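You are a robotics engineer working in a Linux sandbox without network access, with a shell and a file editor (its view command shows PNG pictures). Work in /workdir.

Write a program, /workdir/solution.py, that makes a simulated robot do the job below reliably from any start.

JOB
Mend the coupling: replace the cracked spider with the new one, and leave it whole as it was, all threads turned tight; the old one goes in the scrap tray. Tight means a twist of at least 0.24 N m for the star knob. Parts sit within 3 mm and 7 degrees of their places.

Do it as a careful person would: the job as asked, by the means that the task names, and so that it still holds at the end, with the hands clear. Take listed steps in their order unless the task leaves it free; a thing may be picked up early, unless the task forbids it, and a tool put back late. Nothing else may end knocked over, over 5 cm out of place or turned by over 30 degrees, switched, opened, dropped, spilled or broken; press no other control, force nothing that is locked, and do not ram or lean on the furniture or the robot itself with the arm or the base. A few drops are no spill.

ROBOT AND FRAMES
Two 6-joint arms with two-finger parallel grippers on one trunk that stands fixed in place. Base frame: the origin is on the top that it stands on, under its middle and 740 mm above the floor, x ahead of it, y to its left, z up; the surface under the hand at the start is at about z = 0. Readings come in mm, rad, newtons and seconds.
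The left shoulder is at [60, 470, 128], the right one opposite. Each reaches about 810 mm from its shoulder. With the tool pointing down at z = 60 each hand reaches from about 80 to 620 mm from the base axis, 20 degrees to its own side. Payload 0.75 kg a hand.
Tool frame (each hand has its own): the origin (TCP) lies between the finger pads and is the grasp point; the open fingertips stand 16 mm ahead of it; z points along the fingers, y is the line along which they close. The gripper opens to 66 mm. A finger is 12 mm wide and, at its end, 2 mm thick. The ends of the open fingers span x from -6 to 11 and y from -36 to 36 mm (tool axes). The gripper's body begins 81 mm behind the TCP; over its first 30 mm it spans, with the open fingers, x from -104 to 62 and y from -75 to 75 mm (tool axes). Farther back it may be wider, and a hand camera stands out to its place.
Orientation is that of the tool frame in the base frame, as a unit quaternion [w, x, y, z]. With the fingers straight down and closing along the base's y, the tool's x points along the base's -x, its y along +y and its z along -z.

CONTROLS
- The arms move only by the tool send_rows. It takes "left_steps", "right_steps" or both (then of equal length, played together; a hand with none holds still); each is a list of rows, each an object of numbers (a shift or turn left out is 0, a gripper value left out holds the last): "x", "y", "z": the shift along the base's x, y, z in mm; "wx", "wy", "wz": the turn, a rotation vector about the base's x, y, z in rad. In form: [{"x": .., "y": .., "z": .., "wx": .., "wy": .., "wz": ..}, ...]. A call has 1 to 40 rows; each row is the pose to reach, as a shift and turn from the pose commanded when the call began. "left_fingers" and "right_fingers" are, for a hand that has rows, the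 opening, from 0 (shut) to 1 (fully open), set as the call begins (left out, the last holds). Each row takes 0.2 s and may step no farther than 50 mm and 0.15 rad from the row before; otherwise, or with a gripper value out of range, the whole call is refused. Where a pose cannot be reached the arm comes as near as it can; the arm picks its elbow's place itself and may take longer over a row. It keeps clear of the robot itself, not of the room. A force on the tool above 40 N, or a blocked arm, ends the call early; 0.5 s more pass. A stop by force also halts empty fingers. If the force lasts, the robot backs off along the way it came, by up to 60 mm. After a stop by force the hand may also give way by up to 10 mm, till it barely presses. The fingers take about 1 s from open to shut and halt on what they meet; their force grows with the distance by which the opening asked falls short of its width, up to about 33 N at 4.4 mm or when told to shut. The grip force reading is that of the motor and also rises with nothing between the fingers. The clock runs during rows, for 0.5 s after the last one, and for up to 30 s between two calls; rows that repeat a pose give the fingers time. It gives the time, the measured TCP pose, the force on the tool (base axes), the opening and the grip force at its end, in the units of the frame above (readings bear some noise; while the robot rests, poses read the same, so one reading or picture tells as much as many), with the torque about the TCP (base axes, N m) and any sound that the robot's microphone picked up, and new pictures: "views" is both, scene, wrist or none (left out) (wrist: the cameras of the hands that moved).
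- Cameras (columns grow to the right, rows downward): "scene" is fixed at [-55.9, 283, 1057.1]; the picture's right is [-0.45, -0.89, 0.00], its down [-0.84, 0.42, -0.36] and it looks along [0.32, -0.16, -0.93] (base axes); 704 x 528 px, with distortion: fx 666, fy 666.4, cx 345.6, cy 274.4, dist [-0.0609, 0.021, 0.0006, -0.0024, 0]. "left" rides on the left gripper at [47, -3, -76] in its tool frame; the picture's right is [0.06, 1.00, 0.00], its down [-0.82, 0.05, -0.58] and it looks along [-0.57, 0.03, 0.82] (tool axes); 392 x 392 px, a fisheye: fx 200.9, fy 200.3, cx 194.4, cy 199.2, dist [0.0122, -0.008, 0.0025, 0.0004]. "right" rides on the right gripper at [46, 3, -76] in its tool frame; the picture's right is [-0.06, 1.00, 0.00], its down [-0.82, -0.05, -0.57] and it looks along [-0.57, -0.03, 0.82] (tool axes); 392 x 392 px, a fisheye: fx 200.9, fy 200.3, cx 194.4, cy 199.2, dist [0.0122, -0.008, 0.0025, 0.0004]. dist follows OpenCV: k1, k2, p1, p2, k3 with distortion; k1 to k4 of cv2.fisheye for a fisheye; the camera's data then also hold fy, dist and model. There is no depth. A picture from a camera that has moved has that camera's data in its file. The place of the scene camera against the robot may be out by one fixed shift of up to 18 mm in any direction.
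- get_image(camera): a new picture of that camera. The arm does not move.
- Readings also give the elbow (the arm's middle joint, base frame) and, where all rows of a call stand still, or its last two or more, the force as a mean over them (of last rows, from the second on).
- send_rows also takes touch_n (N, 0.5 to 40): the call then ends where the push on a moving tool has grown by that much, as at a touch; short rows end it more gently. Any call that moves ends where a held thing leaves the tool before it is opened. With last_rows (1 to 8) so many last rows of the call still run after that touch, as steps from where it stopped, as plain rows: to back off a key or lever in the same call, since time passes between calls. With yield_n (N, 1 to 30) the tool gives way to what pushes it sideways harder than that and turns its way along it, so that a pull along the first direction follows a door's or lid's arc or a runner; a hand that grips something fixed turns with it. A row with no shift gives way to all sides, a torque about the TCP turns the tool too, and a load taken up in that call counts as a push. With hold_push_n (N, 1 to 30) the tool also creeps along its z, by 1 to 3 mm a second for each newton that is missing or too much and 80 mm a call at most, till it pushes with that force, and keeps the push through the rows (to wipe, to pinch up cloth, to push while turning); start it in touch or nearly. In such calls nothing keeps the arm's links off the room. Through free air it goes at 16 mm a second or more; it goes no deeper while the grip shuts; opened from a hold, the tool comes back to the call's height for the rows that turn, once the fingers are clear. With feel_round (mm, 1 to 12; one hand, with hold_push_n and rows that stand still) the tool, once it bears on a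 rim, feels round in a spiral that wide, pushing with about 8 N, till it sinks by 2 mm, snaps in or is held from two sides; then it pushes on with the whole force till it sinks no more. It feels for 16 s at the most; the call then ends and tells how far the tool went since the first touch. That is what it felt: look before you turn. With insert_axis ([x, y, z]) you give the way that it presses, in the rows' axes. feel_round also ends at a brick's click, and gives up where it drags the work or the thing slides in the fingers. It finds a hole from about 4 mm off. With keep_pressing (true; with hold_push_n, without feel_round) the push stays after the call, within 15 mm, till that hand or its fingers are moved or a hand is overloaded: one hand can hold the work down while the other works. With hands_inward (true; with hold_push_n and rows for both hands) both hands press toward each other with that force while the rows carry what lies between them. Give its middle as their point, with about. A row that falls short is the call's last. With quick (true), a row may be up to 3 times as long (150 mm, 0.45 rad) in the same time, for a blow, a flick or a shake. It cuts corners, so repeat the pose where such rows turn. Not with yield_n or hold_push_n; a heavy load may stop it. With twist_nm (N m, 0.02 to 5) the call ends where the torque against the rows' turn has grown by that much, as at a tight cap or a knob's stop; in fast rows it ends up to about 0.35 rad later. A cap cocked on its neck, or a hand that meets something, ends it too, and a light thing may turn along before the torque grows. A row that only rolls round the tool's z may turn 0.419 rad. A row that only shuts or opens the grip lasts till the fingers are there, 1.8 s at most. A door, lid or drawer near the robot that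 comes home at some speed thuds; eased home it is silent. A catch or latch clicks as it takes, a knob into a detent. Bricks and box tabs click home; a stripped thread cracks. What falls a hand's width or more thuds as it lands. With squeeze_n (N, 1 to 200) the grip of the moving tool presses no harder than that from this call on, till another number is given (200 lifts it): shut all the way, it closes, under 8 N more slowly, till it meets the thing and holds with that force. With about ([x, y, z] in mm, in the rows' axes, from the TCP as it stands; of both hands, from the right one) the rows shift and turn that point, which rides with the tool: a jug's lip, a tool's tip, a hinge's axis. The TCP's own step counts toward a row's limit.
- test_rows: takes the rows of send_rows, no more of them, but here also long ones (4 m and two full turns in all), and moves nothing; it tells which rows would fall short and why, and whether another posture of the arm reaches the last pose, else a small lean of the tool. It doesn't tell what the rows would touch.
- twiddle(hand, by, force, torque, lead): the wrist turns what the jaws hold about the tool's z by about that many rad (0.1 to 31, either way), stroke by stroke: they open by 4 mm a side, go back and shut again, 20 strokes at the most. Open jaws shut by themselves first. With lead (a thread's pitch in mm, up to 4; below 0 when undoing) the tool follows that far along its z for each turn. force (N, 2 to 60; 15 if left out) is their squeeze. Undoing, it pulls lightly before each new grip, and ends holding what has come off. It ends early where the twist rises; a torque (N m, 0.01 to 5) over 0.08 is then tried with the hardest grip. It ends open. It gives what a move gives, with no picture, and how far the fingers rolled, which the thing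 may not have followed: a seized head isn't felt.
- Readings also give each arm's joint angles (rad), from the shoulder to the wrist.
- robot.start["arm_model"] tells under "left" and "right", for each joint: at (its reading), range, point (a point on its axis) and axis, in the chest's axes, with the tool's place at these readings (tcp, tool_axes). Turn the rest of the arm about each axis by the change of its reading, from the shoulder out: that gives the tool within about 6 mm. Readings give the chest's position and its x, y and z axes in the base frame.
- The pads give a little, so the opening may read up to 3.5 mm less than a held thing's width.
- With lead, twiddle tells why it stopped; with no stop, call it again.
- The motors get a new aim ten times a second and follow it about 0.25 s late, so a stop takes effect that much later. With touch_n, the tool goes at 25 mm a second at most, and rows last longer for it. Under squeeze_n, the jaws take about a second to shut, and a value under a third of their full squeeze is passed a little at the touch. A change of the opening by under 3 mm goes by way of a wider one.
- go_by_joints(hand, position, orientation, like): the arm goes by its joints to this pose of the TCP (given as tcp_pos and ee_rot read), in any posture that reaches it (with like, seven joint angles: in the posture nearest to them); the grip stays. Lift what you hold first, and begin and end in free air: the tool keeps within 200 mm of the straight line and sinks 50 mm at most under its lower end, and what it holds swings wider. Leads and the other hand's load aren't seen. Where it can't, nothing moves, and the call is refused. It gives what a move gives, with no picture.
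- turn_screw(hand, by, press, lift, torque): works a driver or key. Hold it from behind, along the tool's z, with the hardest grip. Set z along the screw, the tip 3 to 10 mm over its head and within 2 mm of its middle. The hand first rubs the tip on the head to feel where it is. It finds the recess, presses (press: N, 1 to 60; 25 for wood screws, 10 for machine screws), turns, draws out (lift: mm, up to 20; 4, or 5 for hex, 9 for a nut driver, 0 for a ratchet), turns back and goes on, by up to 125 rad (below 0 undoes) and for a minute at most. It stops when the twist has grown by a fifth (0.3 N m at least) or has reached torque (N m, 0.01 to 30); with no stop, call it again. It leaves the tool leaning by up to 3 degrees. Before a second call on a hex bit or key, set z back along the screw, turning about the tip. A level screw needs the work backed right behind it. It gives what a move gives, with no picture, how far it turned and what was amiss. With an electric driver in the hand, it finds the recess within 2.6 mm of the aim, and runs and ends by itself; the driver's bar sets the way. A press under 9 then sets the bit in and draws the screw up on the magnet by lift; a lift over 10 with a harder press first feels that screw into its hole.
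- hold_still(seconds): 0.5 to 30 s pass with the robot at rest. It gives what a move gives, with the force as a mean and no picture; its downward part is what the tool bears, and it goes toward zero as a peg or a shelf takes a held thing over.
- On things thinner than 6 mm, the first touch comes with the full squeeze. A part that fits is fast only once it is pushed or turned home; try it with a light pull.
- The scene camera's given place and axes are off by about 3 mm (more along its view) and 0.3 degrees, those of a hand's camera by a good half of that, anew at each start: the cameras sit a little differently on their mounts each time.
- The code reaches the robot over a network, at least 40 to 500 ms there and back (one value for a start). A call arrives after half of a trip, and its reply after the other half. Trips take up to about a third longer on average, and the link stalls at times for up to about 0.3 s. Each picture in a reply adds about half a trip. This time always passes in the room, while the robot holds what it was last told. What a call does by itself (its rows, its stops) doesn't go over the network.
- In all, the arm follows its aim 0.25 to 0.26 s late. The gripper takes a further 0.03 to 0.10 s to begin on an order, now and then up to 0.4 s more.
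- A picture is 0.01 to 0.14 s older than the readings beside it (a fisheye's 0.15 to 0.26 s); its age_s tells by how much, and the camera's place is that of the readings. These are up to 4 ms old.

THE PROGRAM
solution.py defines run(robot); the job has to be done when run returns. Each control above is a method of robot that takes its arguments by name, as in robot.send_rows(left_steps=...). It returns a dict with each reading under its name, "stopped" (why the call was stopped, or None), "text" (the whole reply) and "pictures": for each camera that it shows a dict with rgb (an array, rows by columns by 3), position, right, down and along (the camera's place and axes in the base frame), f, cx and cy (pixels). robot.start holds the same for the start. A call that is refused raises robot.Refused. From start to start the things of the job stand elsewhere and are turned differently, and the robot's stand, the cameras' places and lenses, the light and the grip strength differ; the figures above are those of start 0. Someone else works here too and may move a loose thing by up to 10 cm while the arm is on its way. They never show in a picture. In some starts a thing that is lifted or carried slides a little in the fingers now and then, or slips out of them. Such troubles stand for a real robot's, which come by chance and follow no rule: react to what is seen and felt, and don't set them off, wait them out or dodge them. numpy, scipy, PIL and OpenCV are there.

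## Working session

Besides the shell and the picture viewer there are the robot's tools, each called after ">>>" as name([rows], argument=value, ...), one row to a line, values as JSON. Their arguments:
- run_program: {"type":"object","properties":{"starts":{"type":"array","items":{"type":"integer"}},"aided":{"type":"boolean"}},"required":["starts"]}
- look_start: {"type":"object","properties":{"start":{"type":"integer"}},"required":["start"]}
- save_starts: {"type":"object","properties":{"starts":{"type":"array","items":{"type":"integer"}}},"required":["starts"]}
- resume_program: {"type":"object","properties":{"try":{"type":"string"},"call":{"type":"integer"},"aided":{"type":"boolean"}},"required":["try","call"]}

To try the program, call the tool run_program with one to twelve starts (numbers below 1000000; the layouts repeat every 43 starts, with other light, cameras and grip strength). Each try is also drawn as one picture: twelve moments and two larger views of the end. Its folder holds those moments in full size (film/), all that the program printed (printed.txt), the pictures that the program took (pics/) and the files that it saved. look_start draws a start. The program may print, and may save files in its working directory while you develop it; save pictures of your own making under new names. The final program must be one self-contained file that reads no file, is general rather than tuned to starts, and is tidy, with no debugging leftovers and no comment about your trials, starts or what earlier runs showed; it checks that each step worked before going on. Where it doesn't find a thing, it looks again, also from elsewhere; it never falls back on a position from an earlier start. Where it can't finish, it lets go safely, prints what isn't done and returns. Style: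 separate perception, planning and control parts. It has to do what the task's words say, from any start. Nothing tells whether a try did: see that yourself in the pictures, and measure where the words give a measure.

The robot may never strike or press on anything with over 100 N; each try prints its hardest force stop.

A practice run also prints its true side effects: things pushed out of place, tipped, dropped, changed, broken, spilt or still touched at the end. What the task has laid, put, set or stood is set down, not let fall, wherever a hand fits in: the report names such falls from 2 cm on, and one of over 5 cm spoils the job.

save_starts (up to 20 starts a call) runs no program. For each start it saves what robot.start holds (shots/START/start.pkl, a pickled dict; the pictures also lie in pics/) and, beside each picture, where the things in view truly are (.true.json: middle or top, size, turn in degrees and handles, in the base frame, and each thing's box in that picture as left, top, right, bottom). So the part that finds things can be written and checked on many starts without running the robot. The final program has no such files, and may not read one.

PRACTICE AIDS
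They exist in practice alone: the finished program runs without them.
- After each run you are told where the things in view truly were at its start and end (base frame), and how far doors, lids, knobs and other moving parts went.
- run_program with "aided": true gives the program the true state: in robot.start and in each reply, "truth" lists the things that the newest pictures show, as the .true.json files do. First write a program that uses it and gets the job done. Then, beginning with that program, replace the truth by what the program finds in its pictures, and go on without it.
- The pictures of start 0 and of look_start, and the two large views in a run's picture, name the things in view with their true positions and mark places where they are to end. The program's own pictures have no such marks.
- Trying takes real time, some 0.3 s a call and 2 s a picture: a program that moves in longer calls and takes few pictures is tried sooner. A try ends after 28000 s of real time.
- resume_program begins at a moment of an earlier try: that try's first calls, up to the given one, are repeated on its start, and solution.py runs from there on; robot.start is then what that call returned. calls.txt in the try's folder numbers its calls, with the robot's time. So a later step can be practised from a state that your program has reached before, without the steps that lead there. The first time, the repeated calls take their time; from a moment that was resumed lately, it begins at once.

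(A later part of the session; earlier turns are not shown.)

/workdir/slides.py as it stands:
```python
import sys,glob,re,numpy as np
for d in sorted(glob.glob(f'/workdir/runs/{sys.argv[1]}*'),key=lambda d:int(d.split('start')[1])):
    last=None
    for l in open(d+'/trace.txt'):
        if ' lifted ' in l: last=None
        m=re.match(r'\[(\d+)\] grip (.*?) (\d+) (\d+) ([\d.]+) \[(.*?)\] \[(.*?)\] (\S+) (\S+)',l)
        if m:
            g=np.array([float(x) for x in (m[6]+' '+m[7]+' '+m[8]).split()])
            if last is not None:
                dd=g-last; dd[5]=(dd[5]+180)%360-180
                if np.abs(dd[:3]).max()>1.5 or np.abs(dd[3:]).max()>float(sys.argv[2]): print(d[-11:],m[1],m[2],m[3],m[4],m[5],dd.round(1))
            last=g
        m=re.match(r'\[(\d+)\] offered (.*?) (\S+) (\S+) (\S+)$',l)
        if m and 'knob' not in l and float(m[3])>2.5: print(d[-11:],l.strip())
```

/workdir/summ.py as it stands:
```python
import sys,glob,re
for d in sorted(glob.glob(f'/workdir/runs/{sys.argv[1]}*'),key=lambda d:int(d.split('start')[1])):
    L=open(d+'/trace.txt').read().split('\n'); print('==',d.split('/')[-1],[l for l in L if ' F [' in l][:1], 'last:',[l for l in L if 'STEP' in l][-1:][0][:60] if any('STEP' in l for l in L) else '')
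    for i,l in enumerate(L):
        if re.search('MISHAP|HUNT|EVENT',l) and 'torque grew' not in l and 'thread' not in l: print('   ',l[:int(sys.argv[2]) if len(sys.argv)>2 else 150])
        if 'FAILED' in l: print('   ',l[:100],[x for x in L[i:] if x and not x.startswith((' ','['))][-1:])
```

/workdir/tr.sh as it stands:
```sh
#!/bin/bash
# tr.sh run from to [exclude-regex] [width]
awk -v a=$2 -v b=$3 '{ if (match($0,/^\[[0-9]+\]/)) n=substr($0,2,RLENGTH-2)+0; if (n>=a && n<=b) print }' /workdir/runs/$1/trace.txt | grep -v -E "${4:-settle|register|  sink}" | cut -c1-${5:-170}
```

>>> run_program(starts=[15,21,22,23,24,25,26,27,28,29,30,31], aided=true)

```text
start 15: the program ran to its end; ended at 924 s after 474 calls; force stops 0; side effects: none; picture: runs/016_start15/film.png
truly, at the start (base frame, mm): new spider middle [378.0, 249.0, 8.0], turned -169.0 degrees; upper hub middle [295.0, 50.0, 114.0], turned -90.0 degrees; bearing bridge middle [295.0, 50.0, 131.0], turned -90.0 degrees; star knob middle [295.0, 125.0, 148.0], turned -90.0 degrees; star knob middle [295.0, -25.0, 148.0], turned -90.0 degrees; cracked spider middle [295.0, 50.0, 83.0], turned -90.0 degrees; scrap tray top [395.0, -200.0, 4.0], turned -94.0 degrees; scrap tray middle [395.0, -200.0, 15.0], turned -94.0 degrees; leaflet middle [559.0, 253.0, 133.0], turned -100.0 degrees; inner plate middle [355.0, -400.0, 16.0], turned -89.0 degrees
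truly, at the end (base frame, mm): new spider middle [295.0, 50.0, 83.0], turned -150.0 degrees; upper hub middle [295.0, 50.0, 114.0], turned -90.0 degrees; bearing bridge middle [295.0, 50.0, 131.0], turned -90.0 degrees; star knob middle [295.0, 125.0, 147.0], turned 128.0 degrees; star knob middle [295.0, -25.0, 147.0], turned 124.0 degrees; cracked spider middle [395.0, -201.0, 12.0], turned 176.0 degrees; scrap tray top [395.0, -200.0, 4.0], turned -94.0 degrees; pin link middle [260.0, -505.0, 23.0], turned -93.0 degrees; inner plate middle [355.0, -400.0, 16.0], turned -89.0 degrees; inner plate middle [415.0, -400.0, 16.0], turned -92.0 degrees; plate rest middle [415.0, -400.0, 7.0], turned -90.0 degrees; pin link middle [260.0, -635.0, 23.0], turned -86.0 degrees; inner plate middle [475.0, -400.0, 16.0], turned -89.0 degrees; bush link middle [465.0, -520.0, 14.0], turned -88.0 degrees; scrap tray middle [395.0, -200.0, 15.0], turned -94.0 degrees; bush link middle [469.0, -650.0, 14.0], turned -94.0 degrees
The coupling is mended.

start 21: the program ran to its end; ended at 1075 s after 523 calls; force stops 0; side effects: none; picture: runs/016_start21/film.png
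truly, at the start (base frame, mm): new spider middle [275.0, 211.0, 8.0], turned -63.0 degrees; upper hub middle [245.0, -50.0, 114.0], turned -90.0 degrees; bearing bridge middle [245.0, -50.0, 131.0], turned -90.0 degrees; star knob middle [245.0, 25.0, 148.0], turned -90.0 degrees; star knob middle [245.0, -125.0, 148.0], turned -90.0 degrees; cracked spider middle [245.0, -50.0, 83.0], turned -90.0 degrees; scrap tray top [345.0, -300.0, 4.0], turned -94.0 degrees; scrap tray middle [345.0, -300.0, 15.0], turned -94.0 degrees; leaflet middle [518.0, 121.0, 133.0], turned -82.0 degrees; inner plate middle [305.0, -500.0, 16.0], turned -89.0 degrees; inner plate middle [365.0, -500.0, 16.0], turned -92.0 degrees; plate rest middle [365.0, -500.0, 7.0], turned -90.0 degrees; inner plate middle [425.0, -500.0, 16.0], turned -89.0 degrees
truly, at the end (base frame, mm): new spider middle [245.0, -50.0, 83.0], turned 29.0 degrees; upper hub middle [245.0, -50.0, 114.0], turned -91.0 degrees; bearing bridge middle [245.0, -49.0, 131.0], turned -90.0 degrees; star knob middle [245.0, 25.0, 147.0], turned 51.0 degrees; star knob middle [245.0, -125.0, 147.0], turned 108.0 degrees; cracked spider middle [344.0, -301.0, 12.0], turned 176.0 degrees; scrap tray top [346.0, -299.0, 4.0], turned -94.0 degrees; inner plate middle [305.0, -500.0, 16.0], turned -89.0 degrees; inner plate middle [365.0, -500.0, 16.0], turned -92.0 degrees; plate rest middle [365.0, -500.0, 7.0], turned -90.0 degrees; pin link middle [210.0, -605.0, 23.0], turned -93.0 degrees; scrap tray middle [346.0, -299.0, 15.0], turned -94.0 degrees; inner plate middle [425.0, -500.0, 16.0], turned -89.0 degrees; bush link middle [415.0, -620.0, 14.0], turned -88.0 degrees; pin link middle [210.0, -735.0, 23.0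], turned -86.0 degrees
The coupling is mended.

start 22: the program ran to its end; ended at 972 s after 498 calls; force stops 0; side effects: none; picture: runs/016_start22/film.png
truly, at the start (base frame, mm): new spider middle [132.0, 230.0, 8.0], turned -74.0 degrees; upper hub middle [245.0, 50.0, 114.0], turned -90.0 degrees; bearing bridge middle [245.0, 50.0, 131.0], turned -90.0 degrees; star knob middle [245.0, 125.0, 148.0], turned -90.0 degrees; star knob middle [245.0, -25.0, 148.0], turned -90.0 degrees; cracked spider middle [245.0, 50.0, 83.0], turned -90.0 degrees; scrap tray top [345.0, -200.0, 4.0], turned -94.0 degrees; leaflet middle [473.0, 144.0, 133.0], turned -102.0 degrees; scrap tray middle [345.0, -200.0, 15.0], turned -94.0 degrees; inner plate middle [305.0, -400.0, 16.0], turned -89.0 degrees; inner plate middle [365.0, -400.0, 16.0], turned -92.0 degrees; plate rest middle [365.0, -400.0, 7.0], turned -90.0 degrees
truly, at the end (base frame, mm): new spider middle [245.0, 50.0, 83.0], turned -30.0 degrees; upper hub middle [244.0, 51.0, 114.0], turned -90.0 degrees; bearing bridge middle [244.0, 50.0, 131.0], turned -90.0 degrees; star knob middle [245.0, 125.0, 147.0], turned 116.0 degrees; star knob middle [245.0, -25.0, 147.0], turned 127.0 degrees; cracked spider middle [344.0, -202.0, 12.0], turned -64.0 degrees; scrap tray top [346.0, -199.0, 4.0], turned -94.0 degrees; inner plate middle [305.0, -400.0, 16.0], turned -89.0 degrees; pin link middle [210.0, -505.0, 23.0], turned -93.0 degrees; inner plate middle [365.0, -400.0, 16.0], turned -92.0 degrees; plate rest middle [365.0, -400.0, 7.0], turned -90.0 degrees; inner plate middle [425.0, -400.0, 16.0], turned -89.0 degrees; pin link middle [210.0, -635.0, 23.0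], turned -86.0 degrees; bush link middle [415.0, -520.0, 14.0], turned -88.0 degrees; scrap tray middle [346.0, -199.0, 15.0], turned -94.0 degrees; bush link middle [419.0, -650.0, 14.0], turned -94.0 degrees
The coupling is mended.

start 23: the program ran to its end; ended at 1065 s after 546 calls; force stops 0; side effects: none; picture: runs/016_start23/film.png
truly, at the start (base frame, mm): new spider middle [257.0, -41.0, 8.0], turned 80.0 degrees; upper hub middle [295.0, 100.0, 114.0], turned -90.0 degrees; bearing bridge middle [295.0, 100.0, 131.0], turned -90.0 degrees; star knob middle [295.0, 175.0, 148.0], turned -90.0 degrees; star knob middle [295.0, 25.0, 148.0], turned -90.0 degrees; cracked spider middle [295.0, 100.0, 83.0], turned -90.0 degrees; scrap tray top [395.0, -150.0, 4.0], turned -94.0 degrees; pin link middle [260.0, -455.0, 23.0], turned -93.0 degrees; inner plate middle [355.0, -350.0, 16.0], turned -89.0 degrees; pin link middle [260.0, -585.0, 23.0], turned -86.0 degrees; leaflet middle [527.0, 309.0, 133.0], turned -88.0 degrees; inner plate middle [415.0, -350.0, 16.0], turned -92.0 degrees; bush link middle [465.0, -470.0, 14.0], turned -88.0 degrees; plate rest middle [415.0, -350.0, 7.0], turned -90.0 degrees; inner plate middle [475.0, -350.0, 16.0], turned -89.0 degrees; bush link middle [469.0, -600.0, 14.0], turned -94.0 degrees
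truly, at the end (base frame, mm): new spider middle [295.0, 100.0, 83.0], turned 90.0 degrees; upper hub middle [294.0, 100.0, 114.0], turned -90.0 degrees; bearing bridge middle [294.0, 100.0, 131.0], turned -90.0 degrees; star knob middle [295.0, 175.0, 147.0], turned -7.0 degrees; star knob middle [295.0, 25.0, 147.0], turned 124.0 degrees; cracked spider middle [395.0, -151.0, 12.0], turned 175.0 degrees; scrap tray top [395.0, -150.0, 4.0], turned -94.0 degrees; pin link middle [260.0, -455.0, 23.0], turned -93.0 degrees; inner plate middle [355.0, -350.0, 16.0], turned -89.0 degrees; pin link middle [260.0, -585.0, 23.0], turned -86.0 degrees; inner plate middle [415.0, -350.0, 16.0], turned -92.0 degrees; plate rest middle [415.0, -350.0, 7.0], turned -90.0 degrees; bush link middle [465.0, -470.0, 14.0], turned -88.0 degrees; leaflet middle [527.0, 309.0, 133.0], turned -88.0 degrees; inner plate middle [475.0, -350.0, 16.0], turned -89.0 degrees; pin cap middle [260.0, -705.0, 8.0], turned 90.0 degrees
The coupling is mended.

start 24: the program ran to its end; ended at 1335 s after 661 calls; force stops 0; side effects: none; picture: runs/016_start24/film.png
truly, at the start (base frame, mm): new spider middle [72.0, 181.0, 8.0], turned -50.0 degrees; upper hub middle [245.0, 50.0, 114.0], turned -90.0 degrees; bearing bridge middle [245.0, 50.0, 131.0], turned -90.0 degrees; star knob middle [245.0, 125.0, 148.0], turned -90.0 degrees; star knob middle [245.0, -25.0, 148.0], turned -90.0 degrees; cracked spider middle [245.0, 50.0, 83.0], turned -90.0 degrees; scrap tray top [345.0, -200.0, 4.0], turned -94.0 degrees; scrap tray middle [345.0, -200.0, 15.0], turned -94.0 degrees; leaflet middle [434.0, 378.0, 133.0], turned -81.0 degrees; inner plate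 middle [305.0, -400.0, 16.0], turned -89.0 degrees; inner plate middle [365.0, -400.0, 16.0], turned -92.0 degrees; plate rest middle [365.0, -400.0, 7.0], turned -90.0 degrees
truly, at the end (base frame, mm): new spider middle [245.0, 50.0, 83.0], turned -30.0 degrees; upper hub middle [245.0, 50.0, 114.0], turned -90.0 degrees; bearing bridge middle [411.0, 40.0, 6.0], turned -107.0 degrees; star knob middle [183.0, 268.0, 11.0], turned -59.0 degrees; star knob middle [186.0, -164.0, 11.0], turned -59.0 degrees; cracked spider middle [345.0, -200.0, 12.0], turned 5.0 degrees; scrap tray top [345.0, -200.0, 4.0], turned -94.0 degrees; inner plate middle [305.0, -400.0, 16.0], turned -89.0 degrees; pin link middle [210.0, -505.0, 23.0], turned -93.0 degrees; leaflet middle [434.0, 378.0, 133.0], turned -81.0 degrees; inner plate middle [365.0, -400.0, 16.0], turned -92.0 degrees; plate rest middle [365.0, -400.0, 7.0], turned -90.0 degrees; inner plate middle [425.0, -400.0, 16.0], turned -89.0 degrees; pin link middle [210.0, -635.0, 23.0], turned -86.0 degrees; bush link middle [415.0, -520.0, 14.0], turned -88.0 degrees; scrap tray middle [345.0, -200.0, 15.0], turned -94.0 degrees
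Stopped, as the bridge did not go home. Not done: fit the bridge; screw the left star knob tight; screw the right star knob tight; move the hands clear.

start 25: the program ran to its end; ended at 499 s after 258 calls; force stops 0; side effects: none; picture: runs/016_start25/film.png
truly, at the start (base frame, mm): new spider middle [282.0, -33.0, 8.0], turned 75.0 degrees; upper hub middle [295.0, 100.0, 114.0], turned -90.0 degrees; bearing bridge middle [295.0, 100.0, 131.0], turned -90.0 degrees; star knob middle [295.0, 175.0, 148.0], turned -90.0 degrees; star knob middle [295.0, 25.0, 148.0], turned -90.0 degrees; cracked spider middle [295.0, 100.0, 83.0], turned -90.0 degrees; scrap tray top [395.0, -150.0, 4.0], turned -94.0 degrees; scrap tray middle [395.0, -150.0, 15.0], turned -94.0 degrees; leaflet middle [572.0, 345.0, 133.0], turned -96.0 degrees; inner plate middle [355.0, -350.0, 16.0], turned -89.0 degrees; inner plate middle [415.0, -350.0, 16.0], turned -92.0 degrees; plate rest middle [415.0, -350.0, 7.0], turned -90.0 degrees; inner plate middle [475.0, -350.0, 16.0], turned -89.0 degrees
truly, at the end (base frame, mm): new spider middle [282.0, -33.0, 8.0], turned 75.0 degrees; upper hub middle [197.0, 294.0, 37.0], turned -60.0 degrees; bearing bridge middle [43.0, 197.0, 6.0], turned -90.0 degrees; star knob middle [140.0, 181.0, 11.0], turned 150.0 degrees; star knob middle [306.0, 322.0, 11.0], turned -91.0 degrees; cracked spider middle [395.0, -149.0, 12.0], turned 175.0 degrees; scrap tray top [395.0, -150.0, 4.0], turned -94.0 degrees; pin link middle [260.0, -455.0, 23.0], turned -93.0 degrees; inner plate middle [355.0, -350.0, 16.0], turned -89.0 degrees; pin link middle [260.0, -585.0, 23.0], turned -86.0 degrees; inner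 plate middle [415.0, -350.0, 16.0], turned -92.0 degrees; plate rest middle [415.0, -350.0, 7.0], turned -90.0 degrees; bush link middle [465.0, -470.0, 14.0], turned -88.0 degrees; inner plate middle [475.0, -350.0, 16.0], turned -89.0 degrees; pin cap middle [260.0, -705.0, 8.0], turned 90.0 degrees; bush link middle [469.0, -600.0, 14.0], turned -94.0 degrees
Stopped, as neither hand can get at the new spider. Not done: fit the new spider; fit the upper hub; fit the bridge; screw the left star knob tight; screw the right star knob tight; move the hands clear.

start 26: the program ran to its end; ended at 1128 s after 510 calls; force stops 0; side effects: none; picture: runs/016_start26/film.png
truly, at the start (base frame, mm): new spider middle [186.0, 249.0, 8.0], turned 173.0 degrees; upper hub middle [245.0, 50.0, 114.0], turned -90.0 degrees; bearing bridge middle [245.0, 50.0, 131.0], turned -90.0 degrees; star knob middle [245.0, 125.0, 148.0], turned -90.0 degrees; star knob middle [245.0, -25.0, 148.0], turned -90.0 degrees; cracked spider middle [245.0, 50.0, 83.0], turned -90.0 degrees; scrap tray top [345.0, -200.0, 4.0], turned -94.0 degrees; leaflet middle [472.0, 227.0, 133.0], turned -104.0 degrees; scrap tray middle [345.0, -200.0, 15.0], turned -94.0 degrees; inner plate middle [305.0, -400.0, 16.0], turned -89.0 degrees; inner plate middle [365.0, -400.0, 16.0], turned -92.0 degrees
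truly, at the end (base frame, mm): new spider middle [245.0, 50.0, 83.0], turned 151.0 degrees; upper hub middle [245.0, 50.0, 114.0], turned -88.0 degrees; bearing bridge middle [245.0, 49.0, 131.0], turned -90.0 degrees; star knob middle [245.0, 125.0, 147.0], turned 104.0 degrees; star knob middle [245.0, -25.0, 147.0], turned 67.0 degrees; cracked spider middle [345.0, -200.0, 12.0], turned -65.0 degrees; scrap tray top [345.0, -200.0, 4.0], turned -94.0 degrees; inner plate middle [305.0, -400.0, 16.0], turned -89.0 degrees; pin link middle [210.0, -505.0, 23.0], turned -93.0 degrees; inner plate middle [365.0, -400.0, 16.0], turned -92.0 degrees; plate rest middle [365.0, -400.0, 7.0], turned -90.0 degrees; inner plate middle [425.0, -400.0, 16.0], turned -89.0 degrees; pin link middle [210.0, -635.0, 23.0], turned -86.0 degrees; bush link middle [415.0, -520.0, 14.0], turned -88.0 degrees; leaflet middle [472.0, 227.0, 133.0], turned -104.0 degrees; scrap tray middle [345.0, -200.0, 15.0], turned -94.0 degrees
The coupling is mended.

start 27: the program ran to its end; ended at 1067 s after 468 calls; force stops 0; side effects: none; picture: runs/016_start27/film.png
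truly, at the start (base frame, mm): new spider middle [116.0, -64.0, 8.0], turned -159.0 degrees; upper hub middle [245.0, -50.0, 114.0], turned -90.0 degrees; bearing bridge middle [245.0, -50.0, 131.0], turned -90.0 degrees; star knob middle [245.0, 25.0, 148.0], turned -90.0 degrees; star knob middle [245.0, -125.0, 148.0], turned -90.0 degrees; cracked spider middle [245.0, -50.0, 83.0], turned -90.0 degrees; scrap tray top [345.0, -300.0, 4.0], turned -94.0 degrees; scrap tray middle [345.0, -300.0, 15.0], turned -94.0 degrees; inner plate middle [305.0, -500.0, 16.0], turned -89.0 degrees; inner plate middle [365.0, -500.0, 16.0], turned -92.0 degrees; plate rest middle [365.0, -500.0, 7.0], turned -90.0 degrees; inner plate middle [425.0, -500.0, 16.0], turned -89.0 degrees; pin link middle [210.0, -605.0, 23.0], turned -93.0 degrees
truly, at the end (base frame, mm): new spider middle [245.0, -50.0, 83.0], turned -30.0 degrees; upper hub middle [245.0, -49.0, 114.0], turned -89.0 degrees; bearing bridge middle [244.0, -50.0, 131.0], turned -90.0 degrees; star knob middle [245.0, 25.0, 147.0], turned 55.0 degrees; star knob middle [245.0, -125.0, 147.0], turned 3.0 degrees; cracked spider middle [345.0, -299.0, 12.0], turned 176.0 degrees; scrap tray top [346.0, -300.0, 4.0], turned -94.0 degrees; inner plate middle [305.0, -500.0, 16.0], turned -89.0 degrees; inner plate middle [365.0, -500.0, 16.0], turned -92.0 degrees; plate rest middle [365.0, -500.0, 7.0], turned -90.0 degrees; pin link middle [210.0, -605.0, 23.0], turned -93.0 degrees; scrap tray middle [346.0, -300.0, 15.0], turned -94.0 degrees; inner plate middle [425.0, -500.0, 16.0], turned -89.0 degrees; bush link middle [415.0, -620.0, 14.0], turned -88.0 degrees; pin link middle [210.0, -735.0,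 23.0], turned -86.0 degrees
The coupling is mended.

start 28: the program ran to its end; ended at 1031 s after 531 calls; force stops 0; side effects: none; picture: runs/016_start28/film.png
truly, at the start (base frame, mm): new spider middle [403.0, 74.0, 8.0], turned 3.0 degrees; upper hub middle [245.0, 50.0, 114.0], turned -90.0 degrees; bearing bridge middle [245.0, 50.0, 131.0], turned -90.0 degrees; star knob middle [245.0, 125.0, 148.0], turned -90.0 degrees; star knob middle [245.0, -25.0, 148.0], turned -90.0 degrees; cracked spider middle [245.0, 50.0, 83.0], turned -90.0 degrees; scrap tray top [345.0, -200.0, 4.0], turned -94.0 degrees; scrap tray middle [345.0, -200.0, 15.0], turned -94.0 degrees; leaflet middle [502.0, 357.0, 133.0], turned -86.0 degrees; inner plate middle [305.0, -400.0, 16.0], turned -89.0 degrees; inner plate middle [365.0, -400.0, 16.0], turned -92.0 degrees; plate rest middle [365.0, -400.0, 7.0], turned -90.0 degrees
truly, at the end (base frame, mm): new spider middle [245.0, 50.0, 83.0], turned 30.0 degrees; upper hub middle [245.0, 50.0, 114.0], turned -90.0 degrees; bearing bridge middle [245.0, 49.0, 131.0], turned -90.0 degrees; star knob middle [245.0, 125.0, 147.0], turned 122.0 degrees; star knob middle [245.0, -25.0, 147.0], turned 70.0 degrees; cracked spider middle [344.0, -199.0, 12.0], turned 5.0 degrees; scrap tray top [345.0, -200.0, 4.0], turned -94.0 degrees; inner plate middle [305.0, -400.0, 16.0], turned -89.0 degrees; pin link middle [210.0, -505.0, 23.0], turned -93.0 degrees; inner plate middle [365.0, -400.0, 16.0], turned -92.0 degrees; plate rest middle [365.0, -400.0, 7.0], turned -90.0 degrees; inner plate middle [425.0, -400.0, 16.0], turned -89.0 degrees; pin link middle [210.0, -635.0, 23.0],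 turned -86.0 degrees; bush link middle [415.0, -520.0, 14.0], turned -88.0 degrees; leaflet middle [502.0, 357.0, 133.0], turned -86.0 degrees; scrap tray middle [345.0, -200.0, 15.0], turned -94.0 degrees
The coupling is mended.

start 29: the program ran to its end; ended at 1015 s after 493 calls; force stops 0; side effects: none; picture: runs/016_start29/film.png
truly, at the start (base frame, mm): new spider middle [320.0, 161.0, 8.0], turned 65.0 degrees; upper hub middle [295.0, 0.0, 114.0], turned -90.0 degrees; bearing bridge middle [295.0, 0.0, 131.0], turned -90.0 degrees; star knob middle [295.0, 75.0, 148.0], turned -90.0 degrees; star knob middle [295.0, -75.0, 148.0], turned -90.0 degrees; cracked spider middle [295.0, 0.0, 83.0], turned -90.0 degrees; scrap tray top [395.0, -250.0, 4.0], turned -94.0 degrees; scrap tray middle [395.0, -250.0, 15.0], turned -94.0 degrees; leaflet middle [586.0, 83.0, 133.0], turned -93.0 degrees; inner plate middle [355.0, -450.0, 16.0], turned -89.0 degrees; inner plate middle [415.0, -450.0, 16.0], turned -92.0 degrees; plate rest middle [415.0, -450.0, 7.0], turned -90.0 degrees
truly, at the end (base frame, mm): new spider middle [295.0, 0.0, 83.0], turned -90.0 degrees; upper hub middle [295.0, 0.0, 114.0], turned -90.0 degrees; bearing bridge middle [295.0, 0.0, 131.0], turned -89.0 degrees; star knob middle [295.0, 75.0, 147.0], turned 105.0 degrees; star knob middle [295.0, -75.0, 147.0], turned 59.0 degrees; cracked spider middle [394.0, -250.0, 12.0], turned 176.0 degrees; scrap tray top [395.0, -250.0, 4.0], turned -94.0 degrees; inner plate middle [355.0, -450.0, 16.0], turned -89.0 degrees; pin link middle [260.0, -555.0, 23.0], turned -93.0 degrees; inner plate middle [415.0, -450.0, 16.0], turned -92.0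 degrees; plate rest middle [415.0, -450.0, 7.0], turned -90.0 degrees; inner plate middle [475.0, -450.0, 16.0], turned -89.0 degrees; pin link middle [260.0, -685.0, 23.0], turned -86.0 degrees; scrap tray middle [395.0, -250.0, 15.0], turned -94.0 degrees; bush link middle [465.0, -570.0, 14.0], turned -88.0 degrees
The coupling is mended.

start 30: the program ran to its end; ended at 1053 s after 517 calls; force stops 0; side effects: none; picture: runs/016_start30/film.png
truly, at the start (base frame, mm): new spider middle [115.0, 218.0, 8.0], turned -43.0 degrees; upper hub middle [245.0, 50.0, 114.0], turned -90.0 degrees; bearing bridge middle [245.0, 50.0, 131.0], turned -90.0 degrees; star knob middle [245.0, 125.0, 148.0], turned -90.0 degrees; star knob middle [245.0, -25.0, 148.0], turned -90.0 degrees; cracked spider middle [245.0, 50.0, 83.0], turned -90.0 degrees; scrap tray top [345.0, -200.0, 4.0], turned -94.0 degrees; leaflet middle [419.0, 196.0, 133.0], turned -90.0 degrees; scrap tray middle [345.0, -200.0, 15.0], turned -94.0 degrees; inner plate middle [305.0, -400.0, 16.0], turned -89.0 degrees; inner plate middle [365.0, -400.0, 16.0], turned -92.0 degrees; plate rest middle [365.0, -400.0, 7.0], turned -90.0 degrees
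truly, at the end (base frame, mm): new spider middle [245.0, 50.0, 83.0], turned -90.0 degrees; upper hub middle [244.0, 50.0, 114.0], turned -90.0 degrees; bearing bridge middle [245.0, 49.0, 131.0], turned -90.0 degrees; star knob middle [245.0, 125.0, 147.0], turned 53.0 degrees; star knob middle [245.0, -25.0, 147.0], turned 10.0 degrees; cracked spider middle [343.0, -202.0, 12.0], turned 16.0 degrees; scrap tray top [345.0, -200.0, 4.0], turned -94.0 degrees; inner plate middle [305.0, -400.0, 16.0], turned -89.0 degrees; pin link middle [210.0, -505.0, 23.0], turned -93.0 degrees; inner plate middle [365.0, -400.0, 16.0], turned -92.0 degrees; plate rest middle [365.0, -400.0, 7.0], turned -90.0 degrees; inner plate middle [425.0, -400.0, 16.0], turned -89.0 degrees; pin link middle [210.0, -635.0, 23.0], turned -86.0 degrees; bush link middle [415.0, -520.0, 14.0], turned -88.0 degrees; leaflet middle [419.0, 196.0, 133.0], turned -90.0 degrees; scrap tray middle [345.0, -200.0, 15.0], turned -94.0 degrees
The coupling is mended.

start 31: the program ran to its end; ended at 1155 s after 523 calls; force stops 0; side effects: none; picture: runs/016_start31/film.png
truly, at the start (base frame, mm): new spider middle [324.0, 213.0, 8.0], turned 55.0 degrees; upper hub middle [245.0, 50.0, 114.0], turned -90.0 degrees; bearing bridge middle [245.0, 50.0, 131.0], turned -90.0 degrees; star knob middle [245.0, 125.0, 148.0], turned -90.0 degrees; star knob middle [245.0, -25.0, 148.0], turned -90.0 degrees; cracked spider middle [245.0, 50.0, 83.0], turned -90.0 degrees; scrap tray top [345.0, -200.0, 4.0], turned -94.0 degrees; scrap tray middle [345.0, -200.0, 15.0], turned -94.0 degrees; leaflet middle [518.0, 334.0, 133.0], turned -89.0 degrees; inner plate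 middle [305.0, -400.0, 16.0], turned -89.0 degrees; inner plate middle [365.0, -400.0, 16.0], turned -92.0 degrees; plate rest middle [365.0, -400.0, 7.0], turned -90.0 degrees
truly, at the end (base frame, mm): new spider middle [245.0, 50.0, 83.0], turned 150.0 degrees; upper hub middle [245.0, 50.0, 114.0], turned -90.0 degrees; bearing bridge middle [244.0, 49.0, 131.0], turned -90.0 degrees; star knob middle [245.0, 125.0, 147.0], turned 105.0 degrees; star knob middle [245.0, -25.0, 149.0], turned -116.0 degrees; cracked spider middle [343.0, -202.0, 12.0], turned 26.0 degrees; scrap tray top [346.0, -199.0, 4.0], turned -94.0 degrees; inner plate middle [305.0, -400.0, 16.0], turned -89.0 degrees; pin link middle [210.0, -505.0, 23.0], turned -93.0 degrees; inner plate middle [365.0, -400.0, 16.0], turned -92.0 degrees; plate rest middle [365.0, -400.0, 7.0], turned -90.0 degrees; inner plate middle [425.0, -400.0, 16.0], turned -89.0 degrees; pin link middle [210.0, -635.0, 23.0], turned -86.0 degrees; bush link middle [415.0, -520.0, 14.0], turned -88.0 degrees; leaflet middle [518.0, 334.0, 133.0], turned -89.0 degrees; scrap tray middle [346.0, -199.0, 15.0], turned -94.0 degrees
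The coupling is mended.
```

```bash
cd /workdir; python3 summ.py 016 150 | cut -c1-210; python3 slides.py 016 8
```

```text
== 016_start15 ['[22] F [293.98  45.52   0.  ] -91.32'] last: [472] STEP move the hands clear 778.9 917.4
== 016_start21 ['[22] F [242.36 -50.97   0.  ] -89.69'] last: [521] STEP move the hands clear 926.0 1068.3
    [253] MISHAP the fingers came down on something at the new spider
== 016_start22 ['[22] F [245.17  53.06   0.  ] -89.41'] last: [496] STEP move the hands clear 821.2 965.3
    [320] EVENT send_rows 626.8 [31.9, 194.8, 43.2] [227.1, -439.8, 288.2] stopped in row 1 (left hand): the held thing left the tool; the commanded pose 
    [320] MISHAP the left arm was stopped: stopped in row 1 (left hand): the held thing left the tool; the commanded pose is now the measured one
    [322] HUNT bridge
== 016_start23 ['[22] F [298.87 101.29   0.  ] -89.17'] last: [544] STEP move the hands clear 1057.9 533.6
== 016_start24 ['[22] F [247.69  48.67   0.  ] -90.42'] last: [323] STEP fit the bridge 650.6 544.4
    [376] MISHAP the bridge did not go home
    [415] MISHAP the bridge did not go home
    [454] MISHAP the bridge did not go home
    [493] MISHAP the bridge did not go home
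    [532] MISHAP the bridge did not go home
    [571] MISHAP the bridge did not go home
    [609] MISHAP the bridge did not go home
    [648] MISHAP the bridge did not go home
    [648] FAILED the bridge did not go home []
== 016_start25 ['[22] F [301.36  98.77   0.  ] -90.02'] last: [255] STEP fit the new spider 446.2 491.1
    [255] FAILED neither hand can get at the new spider []
== 016_start26 ['[22] F [245.6   54.35   0.  ] -89.79'] last: [508] STEP move the hands clear 958.6 1120.3
    [274] MISHAP the upper hub has been moved
== 016_start27 ['[22] F [251.77 -52.03   0.  ] -90.44'] last: [466] STEP move the hands clear 893.9 1059.5
== 016_start28 ['[22] F [253.58  50.34   0.  ] -91.06'] last: [529] STEP move the hands clear 881.6 1024.0
    [167] MISHAP the place for the bridge is not free
== 016_start29 ['[22] F [295.75   2.12   0.  ] -89.92'] last: [491] STEP move the hands clear 869.1 1008.5
== 016_start30 ['[22] F [247.    50.61   0.  ] -90.2'] last: [515] STEP move the hands clear 907.2 1046.1
== 016_start31 ['[22] F [246.06  48.54   0.  ] -90.56'] last: [521] STEP move the hands clear 862.1 1145.7
    [405] MISHAP the right star knob has been moved
016_start15 154 bridge 69 231 0.9 [-0.2 -0.2  3.5 -1.   0.2 -0. ]
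016_start15 316 bridge 42 181 0.72 [ 0.2  0.1  4.9 -1.5 -0.1 -0. ]
016_start21 [333] offered upper hub 14.1 0.0 0.01
016_start21 [335] offered upper hub 10.95 2.0 0.0
016_start21 [337] offered upper hub 9.13 4.0 -0.12
016_start21 [339] offered upper hub 4.9 -2.0 0.07
016_start24 73 left star knob 7 59 0.84 [-1.8  0.2 -0.3  1.  -0.3 -0.5]
016_start24 170 bridge 188 226 0.91 [-0.4 -0.   1.9 -0.7  0.2  0. ]
016_start24 [364] offered bridge 25.52 0.0 0.03
016_start24 [365] offered bridge 25.52 0.6 -0.04
016_start24 [366] offered bridge 25.52 1.2 -0.11
016_start24 [367] offered bridge 25.42 -0.6 0.05
016_start24 [368] offered bridge 25.42 -1.2 0.15
016_start24 [369] offered bridge 25.42 -1.8 0.04
016_start24 [370] offered bridge 25.42 -2.4 0.06
016_start24 [371] offered bridge 25.32 1.8 -0.07
016_start24 [372] offered bridge 25.32 2.4 -0.03
016_start24 [373] offered bridge 25.33 0.0 0.03
016_start24 [374] offered bridge 25.33 0.0 -0.01
016_start24 379 bridge 90 130 0.53 [ 1.5  0.1 -0.4 -2.5 -0.1 -0.3]
016_start24 [403] offered bridge 25.73 0.0 -0.02
016_start24 [404] offered bridge 25.74 0.6 -0.09
016_start24 [405] offered bridge 25.73 1.2 -0.07
016_start24 [406] offered bridge 25.73 -0.6 0.06
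016_start24 [407] offered bridge 25.73 -1.2 0.1
016_start24 [408] offered bridge 25.73 -1.8 0.21
016_start24 [409] offered bridge 25.73 -2.4 0.1
016_start24 [410] offered bridge 25.73 1.8 -0.08
016_start24 [411] offered bridge 25.84 2.4 -0.05
016_start24 [412] offered bridge 25.83 0.0 0.15
016_start24 [413] offered bridge 25.84 0.0 0.05
016_start24 [442] offered bridge 25.84 0.0 0.07
016_start24 [443] offered bridge 25.85 0.6 0.0
016_start24 [444] offered bridge 25.85 1.2 -0.02
016_start24 [445] offered bridge 25.85 -0.6 0.2
016_start24 [446] offered bridge 25.85 -1.2 0.16
016_start24 [447] offered bridge 25.85 -1.8 0.14
016_start24 [448] offered bridge 25.84 -2.4 0.06
016_start24 [449] offered bridge 25.75 1.8 -0.12
016_start24 [450] offered bridge 25.74 2.4 -0.05
016_start24 [451] offered bridge 25.74 0.0 0.2
016_start24 [452] offered bridge 25.85 0.0 0.06
016_start24 [481] offered bridge 26.04 0.0 0.04
016_start24 [482] offered bridge 26.04 0.6 0.0
016_start24 [483] offered bridge 26.04 1.2 -0.05
016_start24 [484] offered bridge 25.94 -0.6 0.08
016_start24 [485] offered bridge 25.94 -1.2 0.13
016_start24 [486] offered bridge 25.95 -1.8 0.14
016_start24 [487] offered bridge 25.94 -2.4 0.04
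016_start24 [488] offered bridge 25.93 1.8 -0.14
016_start24 [489] offered bridge 25.93 2.4 -0.05
016_start24 [490] offered bridge 25.93 0.0 0.13
016_start24 [491] offered bridge 25.75 0.0 0.02
016_start24 503 bridge 56 133 0.57 [ 1.4  0.   2.9 -1.9  0.   0.1]
016_start24 [520] offered bridge 26.3 0.0 0.0
016_start24 [521] offered bridge 26.3 0.6 0.03
016_start24 [522] offered bridge 26.3 1.2 -0.08
016_start24 [523] offered bridge 26.19 -0.6 0.05
016_start24 [524] offered bridge 26.2 -1.2 0.04
016_start24 [525] offered bridge 26.21 -1.8 0.09
016_start24 [526] offered bridge 26.31 -2.4 0.1
016_start24 [527] offered bridge 26.09 1.8 0.02
016_start24 [528] offered bridge 26.08 2.4 -0.05
016_start24 [529] offered bridge 26.2 0.0 0.05
016_start24 [530] offered bridge 26.1 0.0 -0.06
016_start24 [559] offered bridge 26.42 0.0 0.05
016_start24 [560] offered bridge 26.32 0.6 0.0
016_start24 [561] offered bridge 26.32 1.2 -0.02
016_start24 [562] offered bridge 26.12 -0.6 0.18
016_start24 [563] offered bridge 26.22 -1.2 0.22
016_start24 [564] offered bridge 26.23 -1.8 0.2
016_start24 [565] offered bridge 26.23 -2.4 0.2
016_start24 [566] offered bridge 26.11 1.8 0.03
016_start24 [567] offered bridge 26.11 2.4 0.04
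016_start24 [568] offered bridge 26.12 0.0 0.1
016_start24 [569] offered bridge 26.02 0.0 -0.01
016_start24 [597] offered bridge 26.6 0.0 -0.05
016_start24 [598] offered bridge 26.49 0.6 -0.1
016_start24 [599] offered bridge 26.28 1.2 -0.14
016_start24 [600] offered bridge 26.28 -0.6 0.18
016_start24 [601] offered bridge 26.49 -1.2 0.08
016_start24 [602] offered bridge 26.51 -1.8 0.2
016_start24 [603] offered bridge 26.62 -2.4 0.2
016_start24 [604] offered bridge 26.36 1.8 0.11
016_start24 [605] offered bridge 26.25 2.4 -0.03
016_start24 [606] offered bridge 26.37 0.0 0.2
016_start24 [607] offered bridge 26.18 0.0 -0.14
016_start24 [636] offered bridge 27.1 0.0 -0.21
016_start24 [637] offered bridge 27.09 0.6 -0.16
016_start24 [638] offered bridge 26.98 1.2 -0.16
016_start24 [639] offered bridge 27.19 -0.6 0.01
016_start24 [640] offered bridge 27.2 -1.2 0.05
016_start24 [641] offered bridge 27.22 -1.8 0.04
016_start24 [642] offered bridge 27.23 -2.4 -0.04
016_start24 [643] offered bridge 26.86 1.8 0.03
016_start24 [644] offered bridge 26.85 2.4 -0.16
016_start24 [645] offered bridge 26.98 0.0 0.03
016_start24 [646] offered bridge 26.29 0.0 -0.09
016_start25 193 upper hub 64 90 0.75 [ 1.9 -0.2 -1.  -2.6  0.3 -0.2]
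016_start26 182 upper hub 49 81 0.7 [ 0.4 -0.1  2.1 -0.9  0.2 -0.2]
016_start26 309 upper hub 10 63 0.62 [ 0.8  0.2  5.2 -0.3 -0.2  0. ]
016_start26 [313] offered upper hub 14.5 0.0 -0.07
016_start26 [314] offered upper hub 14.48 2.0 -0.25
016_start26 [315] offered upper hub 14.32 4.0 -0.41
016_start26 [316] offered upper hub 14.12 -2.0 0.13
016_start26 340 bridge 77 224 0.9 [ 0.7  0.1  4.6 -1.  -0.1  0.1]
016_start28 195 upper hub 37 57 0.46 [ 1.9 -0.1 -1.1 -2.9 -0.5  0.2]
016_start29 [338] offered bridge 19.69 0.0 0.05
016_start29 [342] offered bridge 8.96 0.6 0.06
016_start29 [343] offered bridge 9.05 1.2 -0.04
016_start29 [344] offered bridge 9.06 -0.6 0.06
016_start29 [345] offered bridge 9.15 -1.2 0.16
016_start29 [346] offered bridge 9.15 -1.8 0.18
016_start29 [347] offered bridge 9.25 -2.4 0.27
```

```bash
cd /workdir && ./tr.sh 016_start31 470 525 "settle|register|  sink|route|match" 130 | tail -62
```

```text
[472]    TRUTH star knob (245.0, -25.0, 151.0) 87.0 0 [141.0, 162.0]
[472] clasp right star knob 30.5 [ 0.1 -4.8  1.8]
[474]    TRUTH star knob (245.0, -25.0, 150.0) 156.0 0 [139.0, 161.0]
[474] stroke 137.25 [244.02 -20.81 156.85] 0.04 [ -6.1 -12.1  -5.3] 2.84
[475]    TRUTH star knob (245.0, -25.0, 151.0) -36.0 0 [140.0, 161.0]
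[475] back [-4.25 -5.    5.17]
[479]    TRUTH star knob (245.0, -25.0, 151.0) -33.0 0 [140.0, 161.0]
[479] clasp right star knob 30.5 [1.3 2.1 7.6]
[481]    TRUTH star knob (245.0, -25.0, 150.0) 38.0 0 [139.0, 160.0]
[481] stroke 136.21 [243.82 -20.01 157.18] 0.03 [ -7.3 -13.3  -5. ] 2.84
[482]    TRUTH star knob (245.0, -25.0, 150.0) -159.0 0 [140.0, 161.0]
[482] back [-4.84 -6.59  2.76]
[486]    TRUTH star knob (245.0, -25.0, 150.0) -156.0 0 [140.0, 161.0]
[486] clasp right star knob 30.3 [-0.4 -4.8  2.9]
[487]    TRUTH star knob (245.0, -25.0, 150.0) -157.0 0 [140.0, 161.0]
[488]    TRUTH star knob (245.0, -25.0, 149.0) -92.0 0 [139.0, 160.0]
[488] stroke 135.18 [244.22 -22.   155.66] 0.05 [ -6.8 -15.   -4.9] 2.84
[489]    TRUTH star knob (245.0, -25.0, 150.0) 35.0 0 [139.0, 160.0]
[489] back [ 8.62 -4.36  4.74]
[490]    TRUTH star knob (245.0, -25.0, 150.0) 39.0 0 [139.0, 160.0]
[493] clasp right star knob 31.5 [2. 1. 2.]
[494]    TRUTH star knob (245.0, -25.0, 150.0) 37.0 0 [139.0, 160.0]
[495]    TRUTH star knob (245.0, -25.0, 149.0) 94.0 0 [138.0, 159.0]
[495] stroke 134.14 [243.93 -22.31 154.62] 0.03 [-4.2 -9.9 -1.3] 2.85
[496]    TRUTH star knob (245.0, -25.0, 149.0) -95.0 0 [139.0, 160.0]
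[496] back [-2.64 -5.81  2.85]
[500]    TRUTH star knob (245.0, -25.0, 149.0) -91.0 0 [139.0, 160.0]
[500] clasp right star knob 29.4 [-1.3 -2.1  3.8]
[502] EVENT send_rows 1124.2 [227.0, 437.9, 285.6] [251.7, -23.8, 151.3] stopped in row 2 (right hand): the torque grew by the amo
[502] stroke 134.13 [250.42 -23.41 154.1 ] -0.44 [0.7 5.8 0.5] -2.26
[503]    TRUTH star knob (245.0, -25.0, 149.0) -90.0 0 [139.0, 160.0]
[506]    TRUTH star knob (245.0, -25.0, 149.0) -94.0 0 [139.0, 160.0]
[508]    TRUTH star knob (245.0, -25.0, 149.0) -97.0 0 [139.0, 160.0]
[509]    TRUTH star knob (245.0, -25.0, 149.0) -99.0 0 [139.0, 160.0]
[510]    TRUTH star knob (245.0, -25.0, 149.0) -101.0 0 [139.0, 160.0]
[511]    TRUTH star knob (245.0, -25.0, 149.0) -103.0 0 [139.0, 160.0]
[512]    TRUTH star knob (245.0, -25.0, 149.0) -105.0 0 [139.0, 160.0]
[513]    TRUTH star knob (245.0, -25.0, 149.0) -107.0 0 [139.0, 160.0]
[514]    TRUTH star knob (245.0, -25.0, 149.0) -109.0 0 [139.0, 160.0]
[515]    TRUTH star knob (245.0, -25.0, 149.0) -111.0 0 [139.0, 160.0]
[516]    TRUTH star knob (245.0, -25.0, 149.0) -113.0 0 [139.0, 160.0]
[517]    TRUTH star knob (245.0, -25.0, 149.0) -115.0 0 [139.0, 160.0]
[517] tight [ 0.   -0.04  0.22  0.31  0.34  0.36  0.39  0.42  0.43  0.41  0.37  0.45  0.43  0.43  0.48  0.52] 29.0
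[519]    TRUTH star knob (245.0, -25.0, 149.0) -116.0 0 [139.0, 160.0]
[521] seated right star knob [-1.38  0.2   0.2 ]
[521] STEP move the hands clear 862.1 1145.7
[523] CPU 16.06
```

```bash
cd /workdir && ./tr.sh 016_start31 417 470 "  sink|route|TRUTH" 130 | cut -c1-135 | head -70
```

```text
[417] clasp right star knob 30.6 [0.2 2.7 8. ]
[418] lifted right star knob [0.96 1.16 2.84] [-0.3  0.1 -7. ]
[419] register 45 0.88 1.97 [-0.2   0.25 -0.03 -0.03  0.06 -0.05]
[419] grip right star knob 9 62 0.86 [-2.33 -0.13 23.99] [0.54 0.45] 60.52 30.6
[421] register 103 0.93 2.06 [-0.04 -0.27 -1.34  0.13  0.01 -0.01]
[421] grip right star knob 53 65 0.9 [-1.67 -0.29 24.17] [-2.92  0.91] 60.75 30.6
[422] settle [0.83 0.46 6.2 ] [ 0.65 -0.26  0.18] [0. 0. 0. 0. 0. 0.] [-2.3 -3.2  0.1]
[423] settle [-1.97  0.11  1.77] [ 0.22 -0.04 -0.03] [-1.1  -5.57 -9.87  0.1   4.48 -3.85] [1.1 1.4 2. ]
[424] settle [-0.16  0.31 -0.16] [ 0.18  0.07 -0.14] [ 0.41 -8.26 -8.15  0.62  3.73 -2.08] [-0.2  2.1  2.6]
[425] register 87 0.94 1.8 [ 0.22 -0.81 -0.86  0.3   0.02  0.  ]
[425] grip right star knob 65 64 0.89 [-1.67 -0.25 24.18] [-2.92  0.91] 60.75 30.6
[425] over seat [-0.31  0.29  0.21] [-0.08 -0.   -0.15]
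[429] offered right star knob 2.55 0.0 0.02
[430] offered right star knob -2.13 0.0 0.08
[432] stroke 143.43 [244.03 -21.92 163.77] 0.05 [ -5.4 -11.5  13.4] 2.83
[433] back [-28.98   0.58  16.44]
[434] settle [-0.7  -4.97 14.12] [-0.83 -0.07  2.44] [ 0.26 -8.62 -7.41  1.38  2.63 -1.48] [ 1.4  3.4 13.9]
[435] settle [-1.3  -2.77 12.83] [-0.06  0.17  1.62] [  0.43 -13.27 -21.08  -1.96  26.92 -20.14] [-2.  -4.2  1.1]
[436] settle [-1.89 -2.34  8.39] [-0.42  0.23  1.4 ] [  0.24 -16.81 -28.2   -1.35  35.   -28.72] [1.3 0.9 3.4]
[437] clasp right star knob 31.7 [0.3 0.9 6.1]
[439] stroke 142.41 [245.52 -19.01 156.25] 0.04 [-2.1 -2.3 -1.5] 2.84
[440] back [-4.54 -6.11 11.95]
[441] settle [-2.11 -3.77  5.44] [-0.72  0.64  1.19] [  0.68 -18.52 -33.82  -1.17  35.   -35.  ] [0.1 1.8 4.1]
[442] settle [-2.11 -3.97  3.93] [-1.16  0.55  0.72] [  0.17 -20.76 -35.     1.12  35.   -35.  ] [1.1 1.  4.3]
[443] settle [-2.22 -4.05  4.96] [-0.95  0.12  1.19] [  0.32 -20.87 -35.     1.34  35.   -35.  ] [-0.2 -1.6  1.6]
[444] clasp right star knob 30.6 [-0.7 -3.   4.6]
[446] stroke 141.38 [245.53 -21.45 159.75] 0.02 [ -5.8 -11.9  -0.8] 2.85
[447] back [-5.75 -4.18  8.32]
[448] settle [-1.61 -4.07  4.59] [-1.05  0.58  0.83] [  1.2  -22.66 -35.    -0.09  35.   -35.  ] [-0.9 -3.2  0.8]
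[449] settle [-1.51 -3.36  3.5 ] [-0.97  0.24  0.94] [  0.73 -23.29 -35.     0.78  35.   -35.  ] [ 0.7 -2.   2.6]
[450] settle [-1.81 -3.67  4.81] [-0.89  0.37  0.94] [  1.16 -23.67 -35.    -0.13  35.   -35.  ] [-2.  -4.6 -0.6]
[451] clasp right star knob 30.4 [-1.5 -5.3  2.5]
[453] stroke 140.35 [245.23 -22.05 159.77] 0.01 [ -5.8 -12.4  -1.7] 2.84
[454] back [-4.14 -4.88  4.95]
[455] settle [-1.1  -3.76  1.94] [-1.27  0.54  0.95] [  1.34 -24.69 -35.    -0.21  35.   -35.  ] [ 0.5 -0.1  3.6]
[456] settle [-0.5  -3.78  3.26] [-0.94  0.6   0.95] [  0.96 -23.12 -35.    -0.34  35.   -35.  ] [0.6 0.7 2.8]
[457] settle [-1.61 -3.37  3.89] [-0.87  0.26  0.83] [ -0.04 -23.03 -35.     0.55  35.   -35.  ] [-0.4 -2.7  2.5]
[458] clasp right star knob 30.5 [-0.2 -3.3  4.8]
[460] stroke 139.31 [243.82 -21.74 159.45] 0.0 [-3.6 -3.6  6.4] 2.85
[461] back [-4.44 -4.58  5.03]
[462] settle [-1.71 -3.57  4.34] [-0.91  0.49  1.08] [  0.3  -23.86 -35.    -0.02  35.   -35.  ] [-2.4 -6.4 -1.2]
[463] settle [-1.82 -2.86  2.84] [-1.09  0.22  0.94] [  0.21 -24.79 -35.     0.6   35.   -35.  ] [0.5 0.  3.3]
[464] settle [-1.41 -3.87  3.93] [-0.91  0.49  0.94] [  1.06 -24.37 -35.    -0.62  35.   -35.  ] [-1.  -3.7  1.4]
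[465] clasp right star knob 30.7 [-1.4 -4.   2.4]
[467] stroke 138.28 [245.44 -21.84 157.75] 0.06 [ -7.  -12.7  -4. ] 2.85
[468] back [-5.64 -5.59  5.06]
[469] settle [-1.51 -3.17  1.89] [-1.27  0.52  0.95] [  0.75 -25.15 -35.    -0.21  35.   -35.  ] [0.5 0.7 3.9]
[470] settle [-2.32 -3.18  5.12] [-0.78  0.4   1.07] [  0.99 -22.95 -35.    -0.43  35.   -35.  ] [-2.3 -5.3 -0.3]
```

```bash
cd /workdir && ./tr.sh 016_start24 323 392 "  sink|route|settle|offered" 130 | awk '/TRUTH/{t=$0;next} {if(t&&/grip|MISH|lifted/)print t; t=""; print}'| head -50; ./tr.sh 016_start22 316 323 "xx" 170
```

```text
[323] register 281 0.77 0.72 [ 0.1   0.23  0.18 -0.07 -0.01  0.  ]
[323] match upper hub 63 0.84 [248.51  47.98  77.59] -90.42 0.36
[323] seated upper hub [ 0.81 -0.68  0.59]
[323] STEP fit the bridge 650.6 544.4
[323] fetch bridge 0.6 inf
[325] register 70 0.44 2.01 [-1.81  0.23 -0.12 -0.21 -0.1   0.29]
[325] match bridge 105 0.49 [254.11 302.93   1.53] -90.6 0.58
[330] register 67 0.48 2.14 [-1.17 -0.3   0.43 -0.11 -0.1  -0.02]
[330] match bridge 135 0.52 [253.86 307.77   1.24] -90.67 0.45
[334] register 59 0.52 1.8 [ 0.04 -0.2   0.23  0.16  0.2  -0.13]
[334] match bridge 156 0.55 [253.84 312.54   1.24] -90.66 0.38
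[334] at grip [ 1.12  4.29 -0.17] [-0.19 -0.3   0.11]
[336] register 58 0.52 1.83 [-0.19 -0.09 -0.15  0.05  0.03 -0.06]
[336] match bridge 161 0.57 [253.83 316.56   1.31] -90.66 0.4
[336] at grip [ 0.57  4.16 -0.02] [-0.11  0.08  0.22]
[340] register 50 0.47 1.86 [-0.43  0.04  0.09  0.05  0.09 -0.02]
[340] match bridge 166 0.58 [253.95 319.91   1.24] -90.66 0.36
[340] at grip [0.6  3.45 0.71] [ 0.22 -0.15 -0.22]
[342] clasp bridge 35.1 [-0.6 -0.1  4.6]
[343]    TRUTH bearing bridge (250.0, 350.0, 28.0) -90.0 1 [22.0, 35.0]
[343] lifted bridge [ 1.58 -1.51  2.95] [ 0.6 -0.7 -8.4]
[344] register 63 0.5 1.8 [-0.73 -0.1  -0.44 -0.04 -0.04  0.32]
[344] grip bridge 133 132 0.54 [ 0.65 -0.06 19.79] [-0.54  0.2 ] 0.16 35.1
[346] register 71 0.84 1.05 [-0.2   0.25 -0.67  0.    0.03 -0.06]
[346] grip bridge 123 130 0.5 [ 0.68 -0.02 19.68] [-0.63  0.18] 0.13 35.1
[353] register 92 0.84 0.99 [ 0.18  0.02 -0.05 -0.05 -0.02  0.01]
[353] grip bridge 129 132 0.52 [ 0.81 -0.1  19.47] [-0.99  0.21] 0.16 35.1
[353] over seat [0.52 0.97 0.22] [-0.49 -0.07  0.13]
[360] register 89 0.86 0.98 [ 0.16  0.03  0.21 -0.06 -0.02  0.02]
[360] grip bridge 128 129 0.51 [ 0.87 -0.11 19.37] [-1.15  0.21] 0.15 35.1
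[360] over seat [ 0.13  0.3  -0.84] [-0.23  0.01  0.01]
[376]    TRUTH bearing bridge (248.0, 82.0, 177.0) -90.0 2 [168.0, 187.0]
[376] MISHAP the bridge did not go home
[379] register 67 0.97 1.05 [-0.22  0.05 -0.54 -0.02  0.04 -0.04]
[379] grip bridge 90 130 0.53 [ 2.39 -0.05 19.02] [-3.62  0.14] -0.18 35.3
[386] register 94 0.86 1.07 [-0.12  0.24  0.03 -0.03  0.01 -0.01]
[386] grip bridge 130 129 0.53 [ 2.38 -0.09 19.02] [-3.6   0.16] -0.16 35.3
[386] over seat [-0.62 -0.46  0.18] [-0.07 -0.26  0.3 ]
[316]   sink [ 34.18 197.2   19.66] [0.29 0.89 0.2 ] [-0.5 -1.4  3.6]
[317] register 0 0.0 3.36 [-0.  0.  0.  0.  0.  0.]
[317] match bridge 260 0.9 [ 33.96 196.25   0.02] -89.22 0.33
[317] at grip [-0.19 -0.97 -0.25] [-0.3   0.15  0.48]
[318]    TRUTH bearing bridge (39.0, 198.0, 6.0) -90.0 0 [0.0, 12.0]
[318] clasp bridge 35.5 [-1.1 -3.   8.5]
[319]    TRUTH bearing bridge (39.0, 198.0, 6.0) -89.0 0 [0.0, 12.0]
[319] lifted bridge [-0.21 -1.03  3.9 ] [-0.3 -0.1 -6.4]
[320] EVENT send_rows 626.8 [31.9, 194.8, 43.2] [227.1, -439.8, 288.2] stopped in row 1 (left hand): the held thing left the tool; the commanded pose is now the measured 
[320] MISHAP the left arm was stopped: stopped in row 1 (left hand): the held thing left the tool; the commanded pose is now the measured one
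[322] HUNT bridge
[323] register 0 0.0 3.24 [-0.  0.  0.  0.  0.  0.]
[323] match bridge 181 0.74 [ 34.08 205.03   0.84] 90.93 0.24
[323] fetch bridge 0.01 inf
[323] route [ 34.16 196.01  43.16] [ 34.08 205.    64.84] 3 64.84 0.0
```

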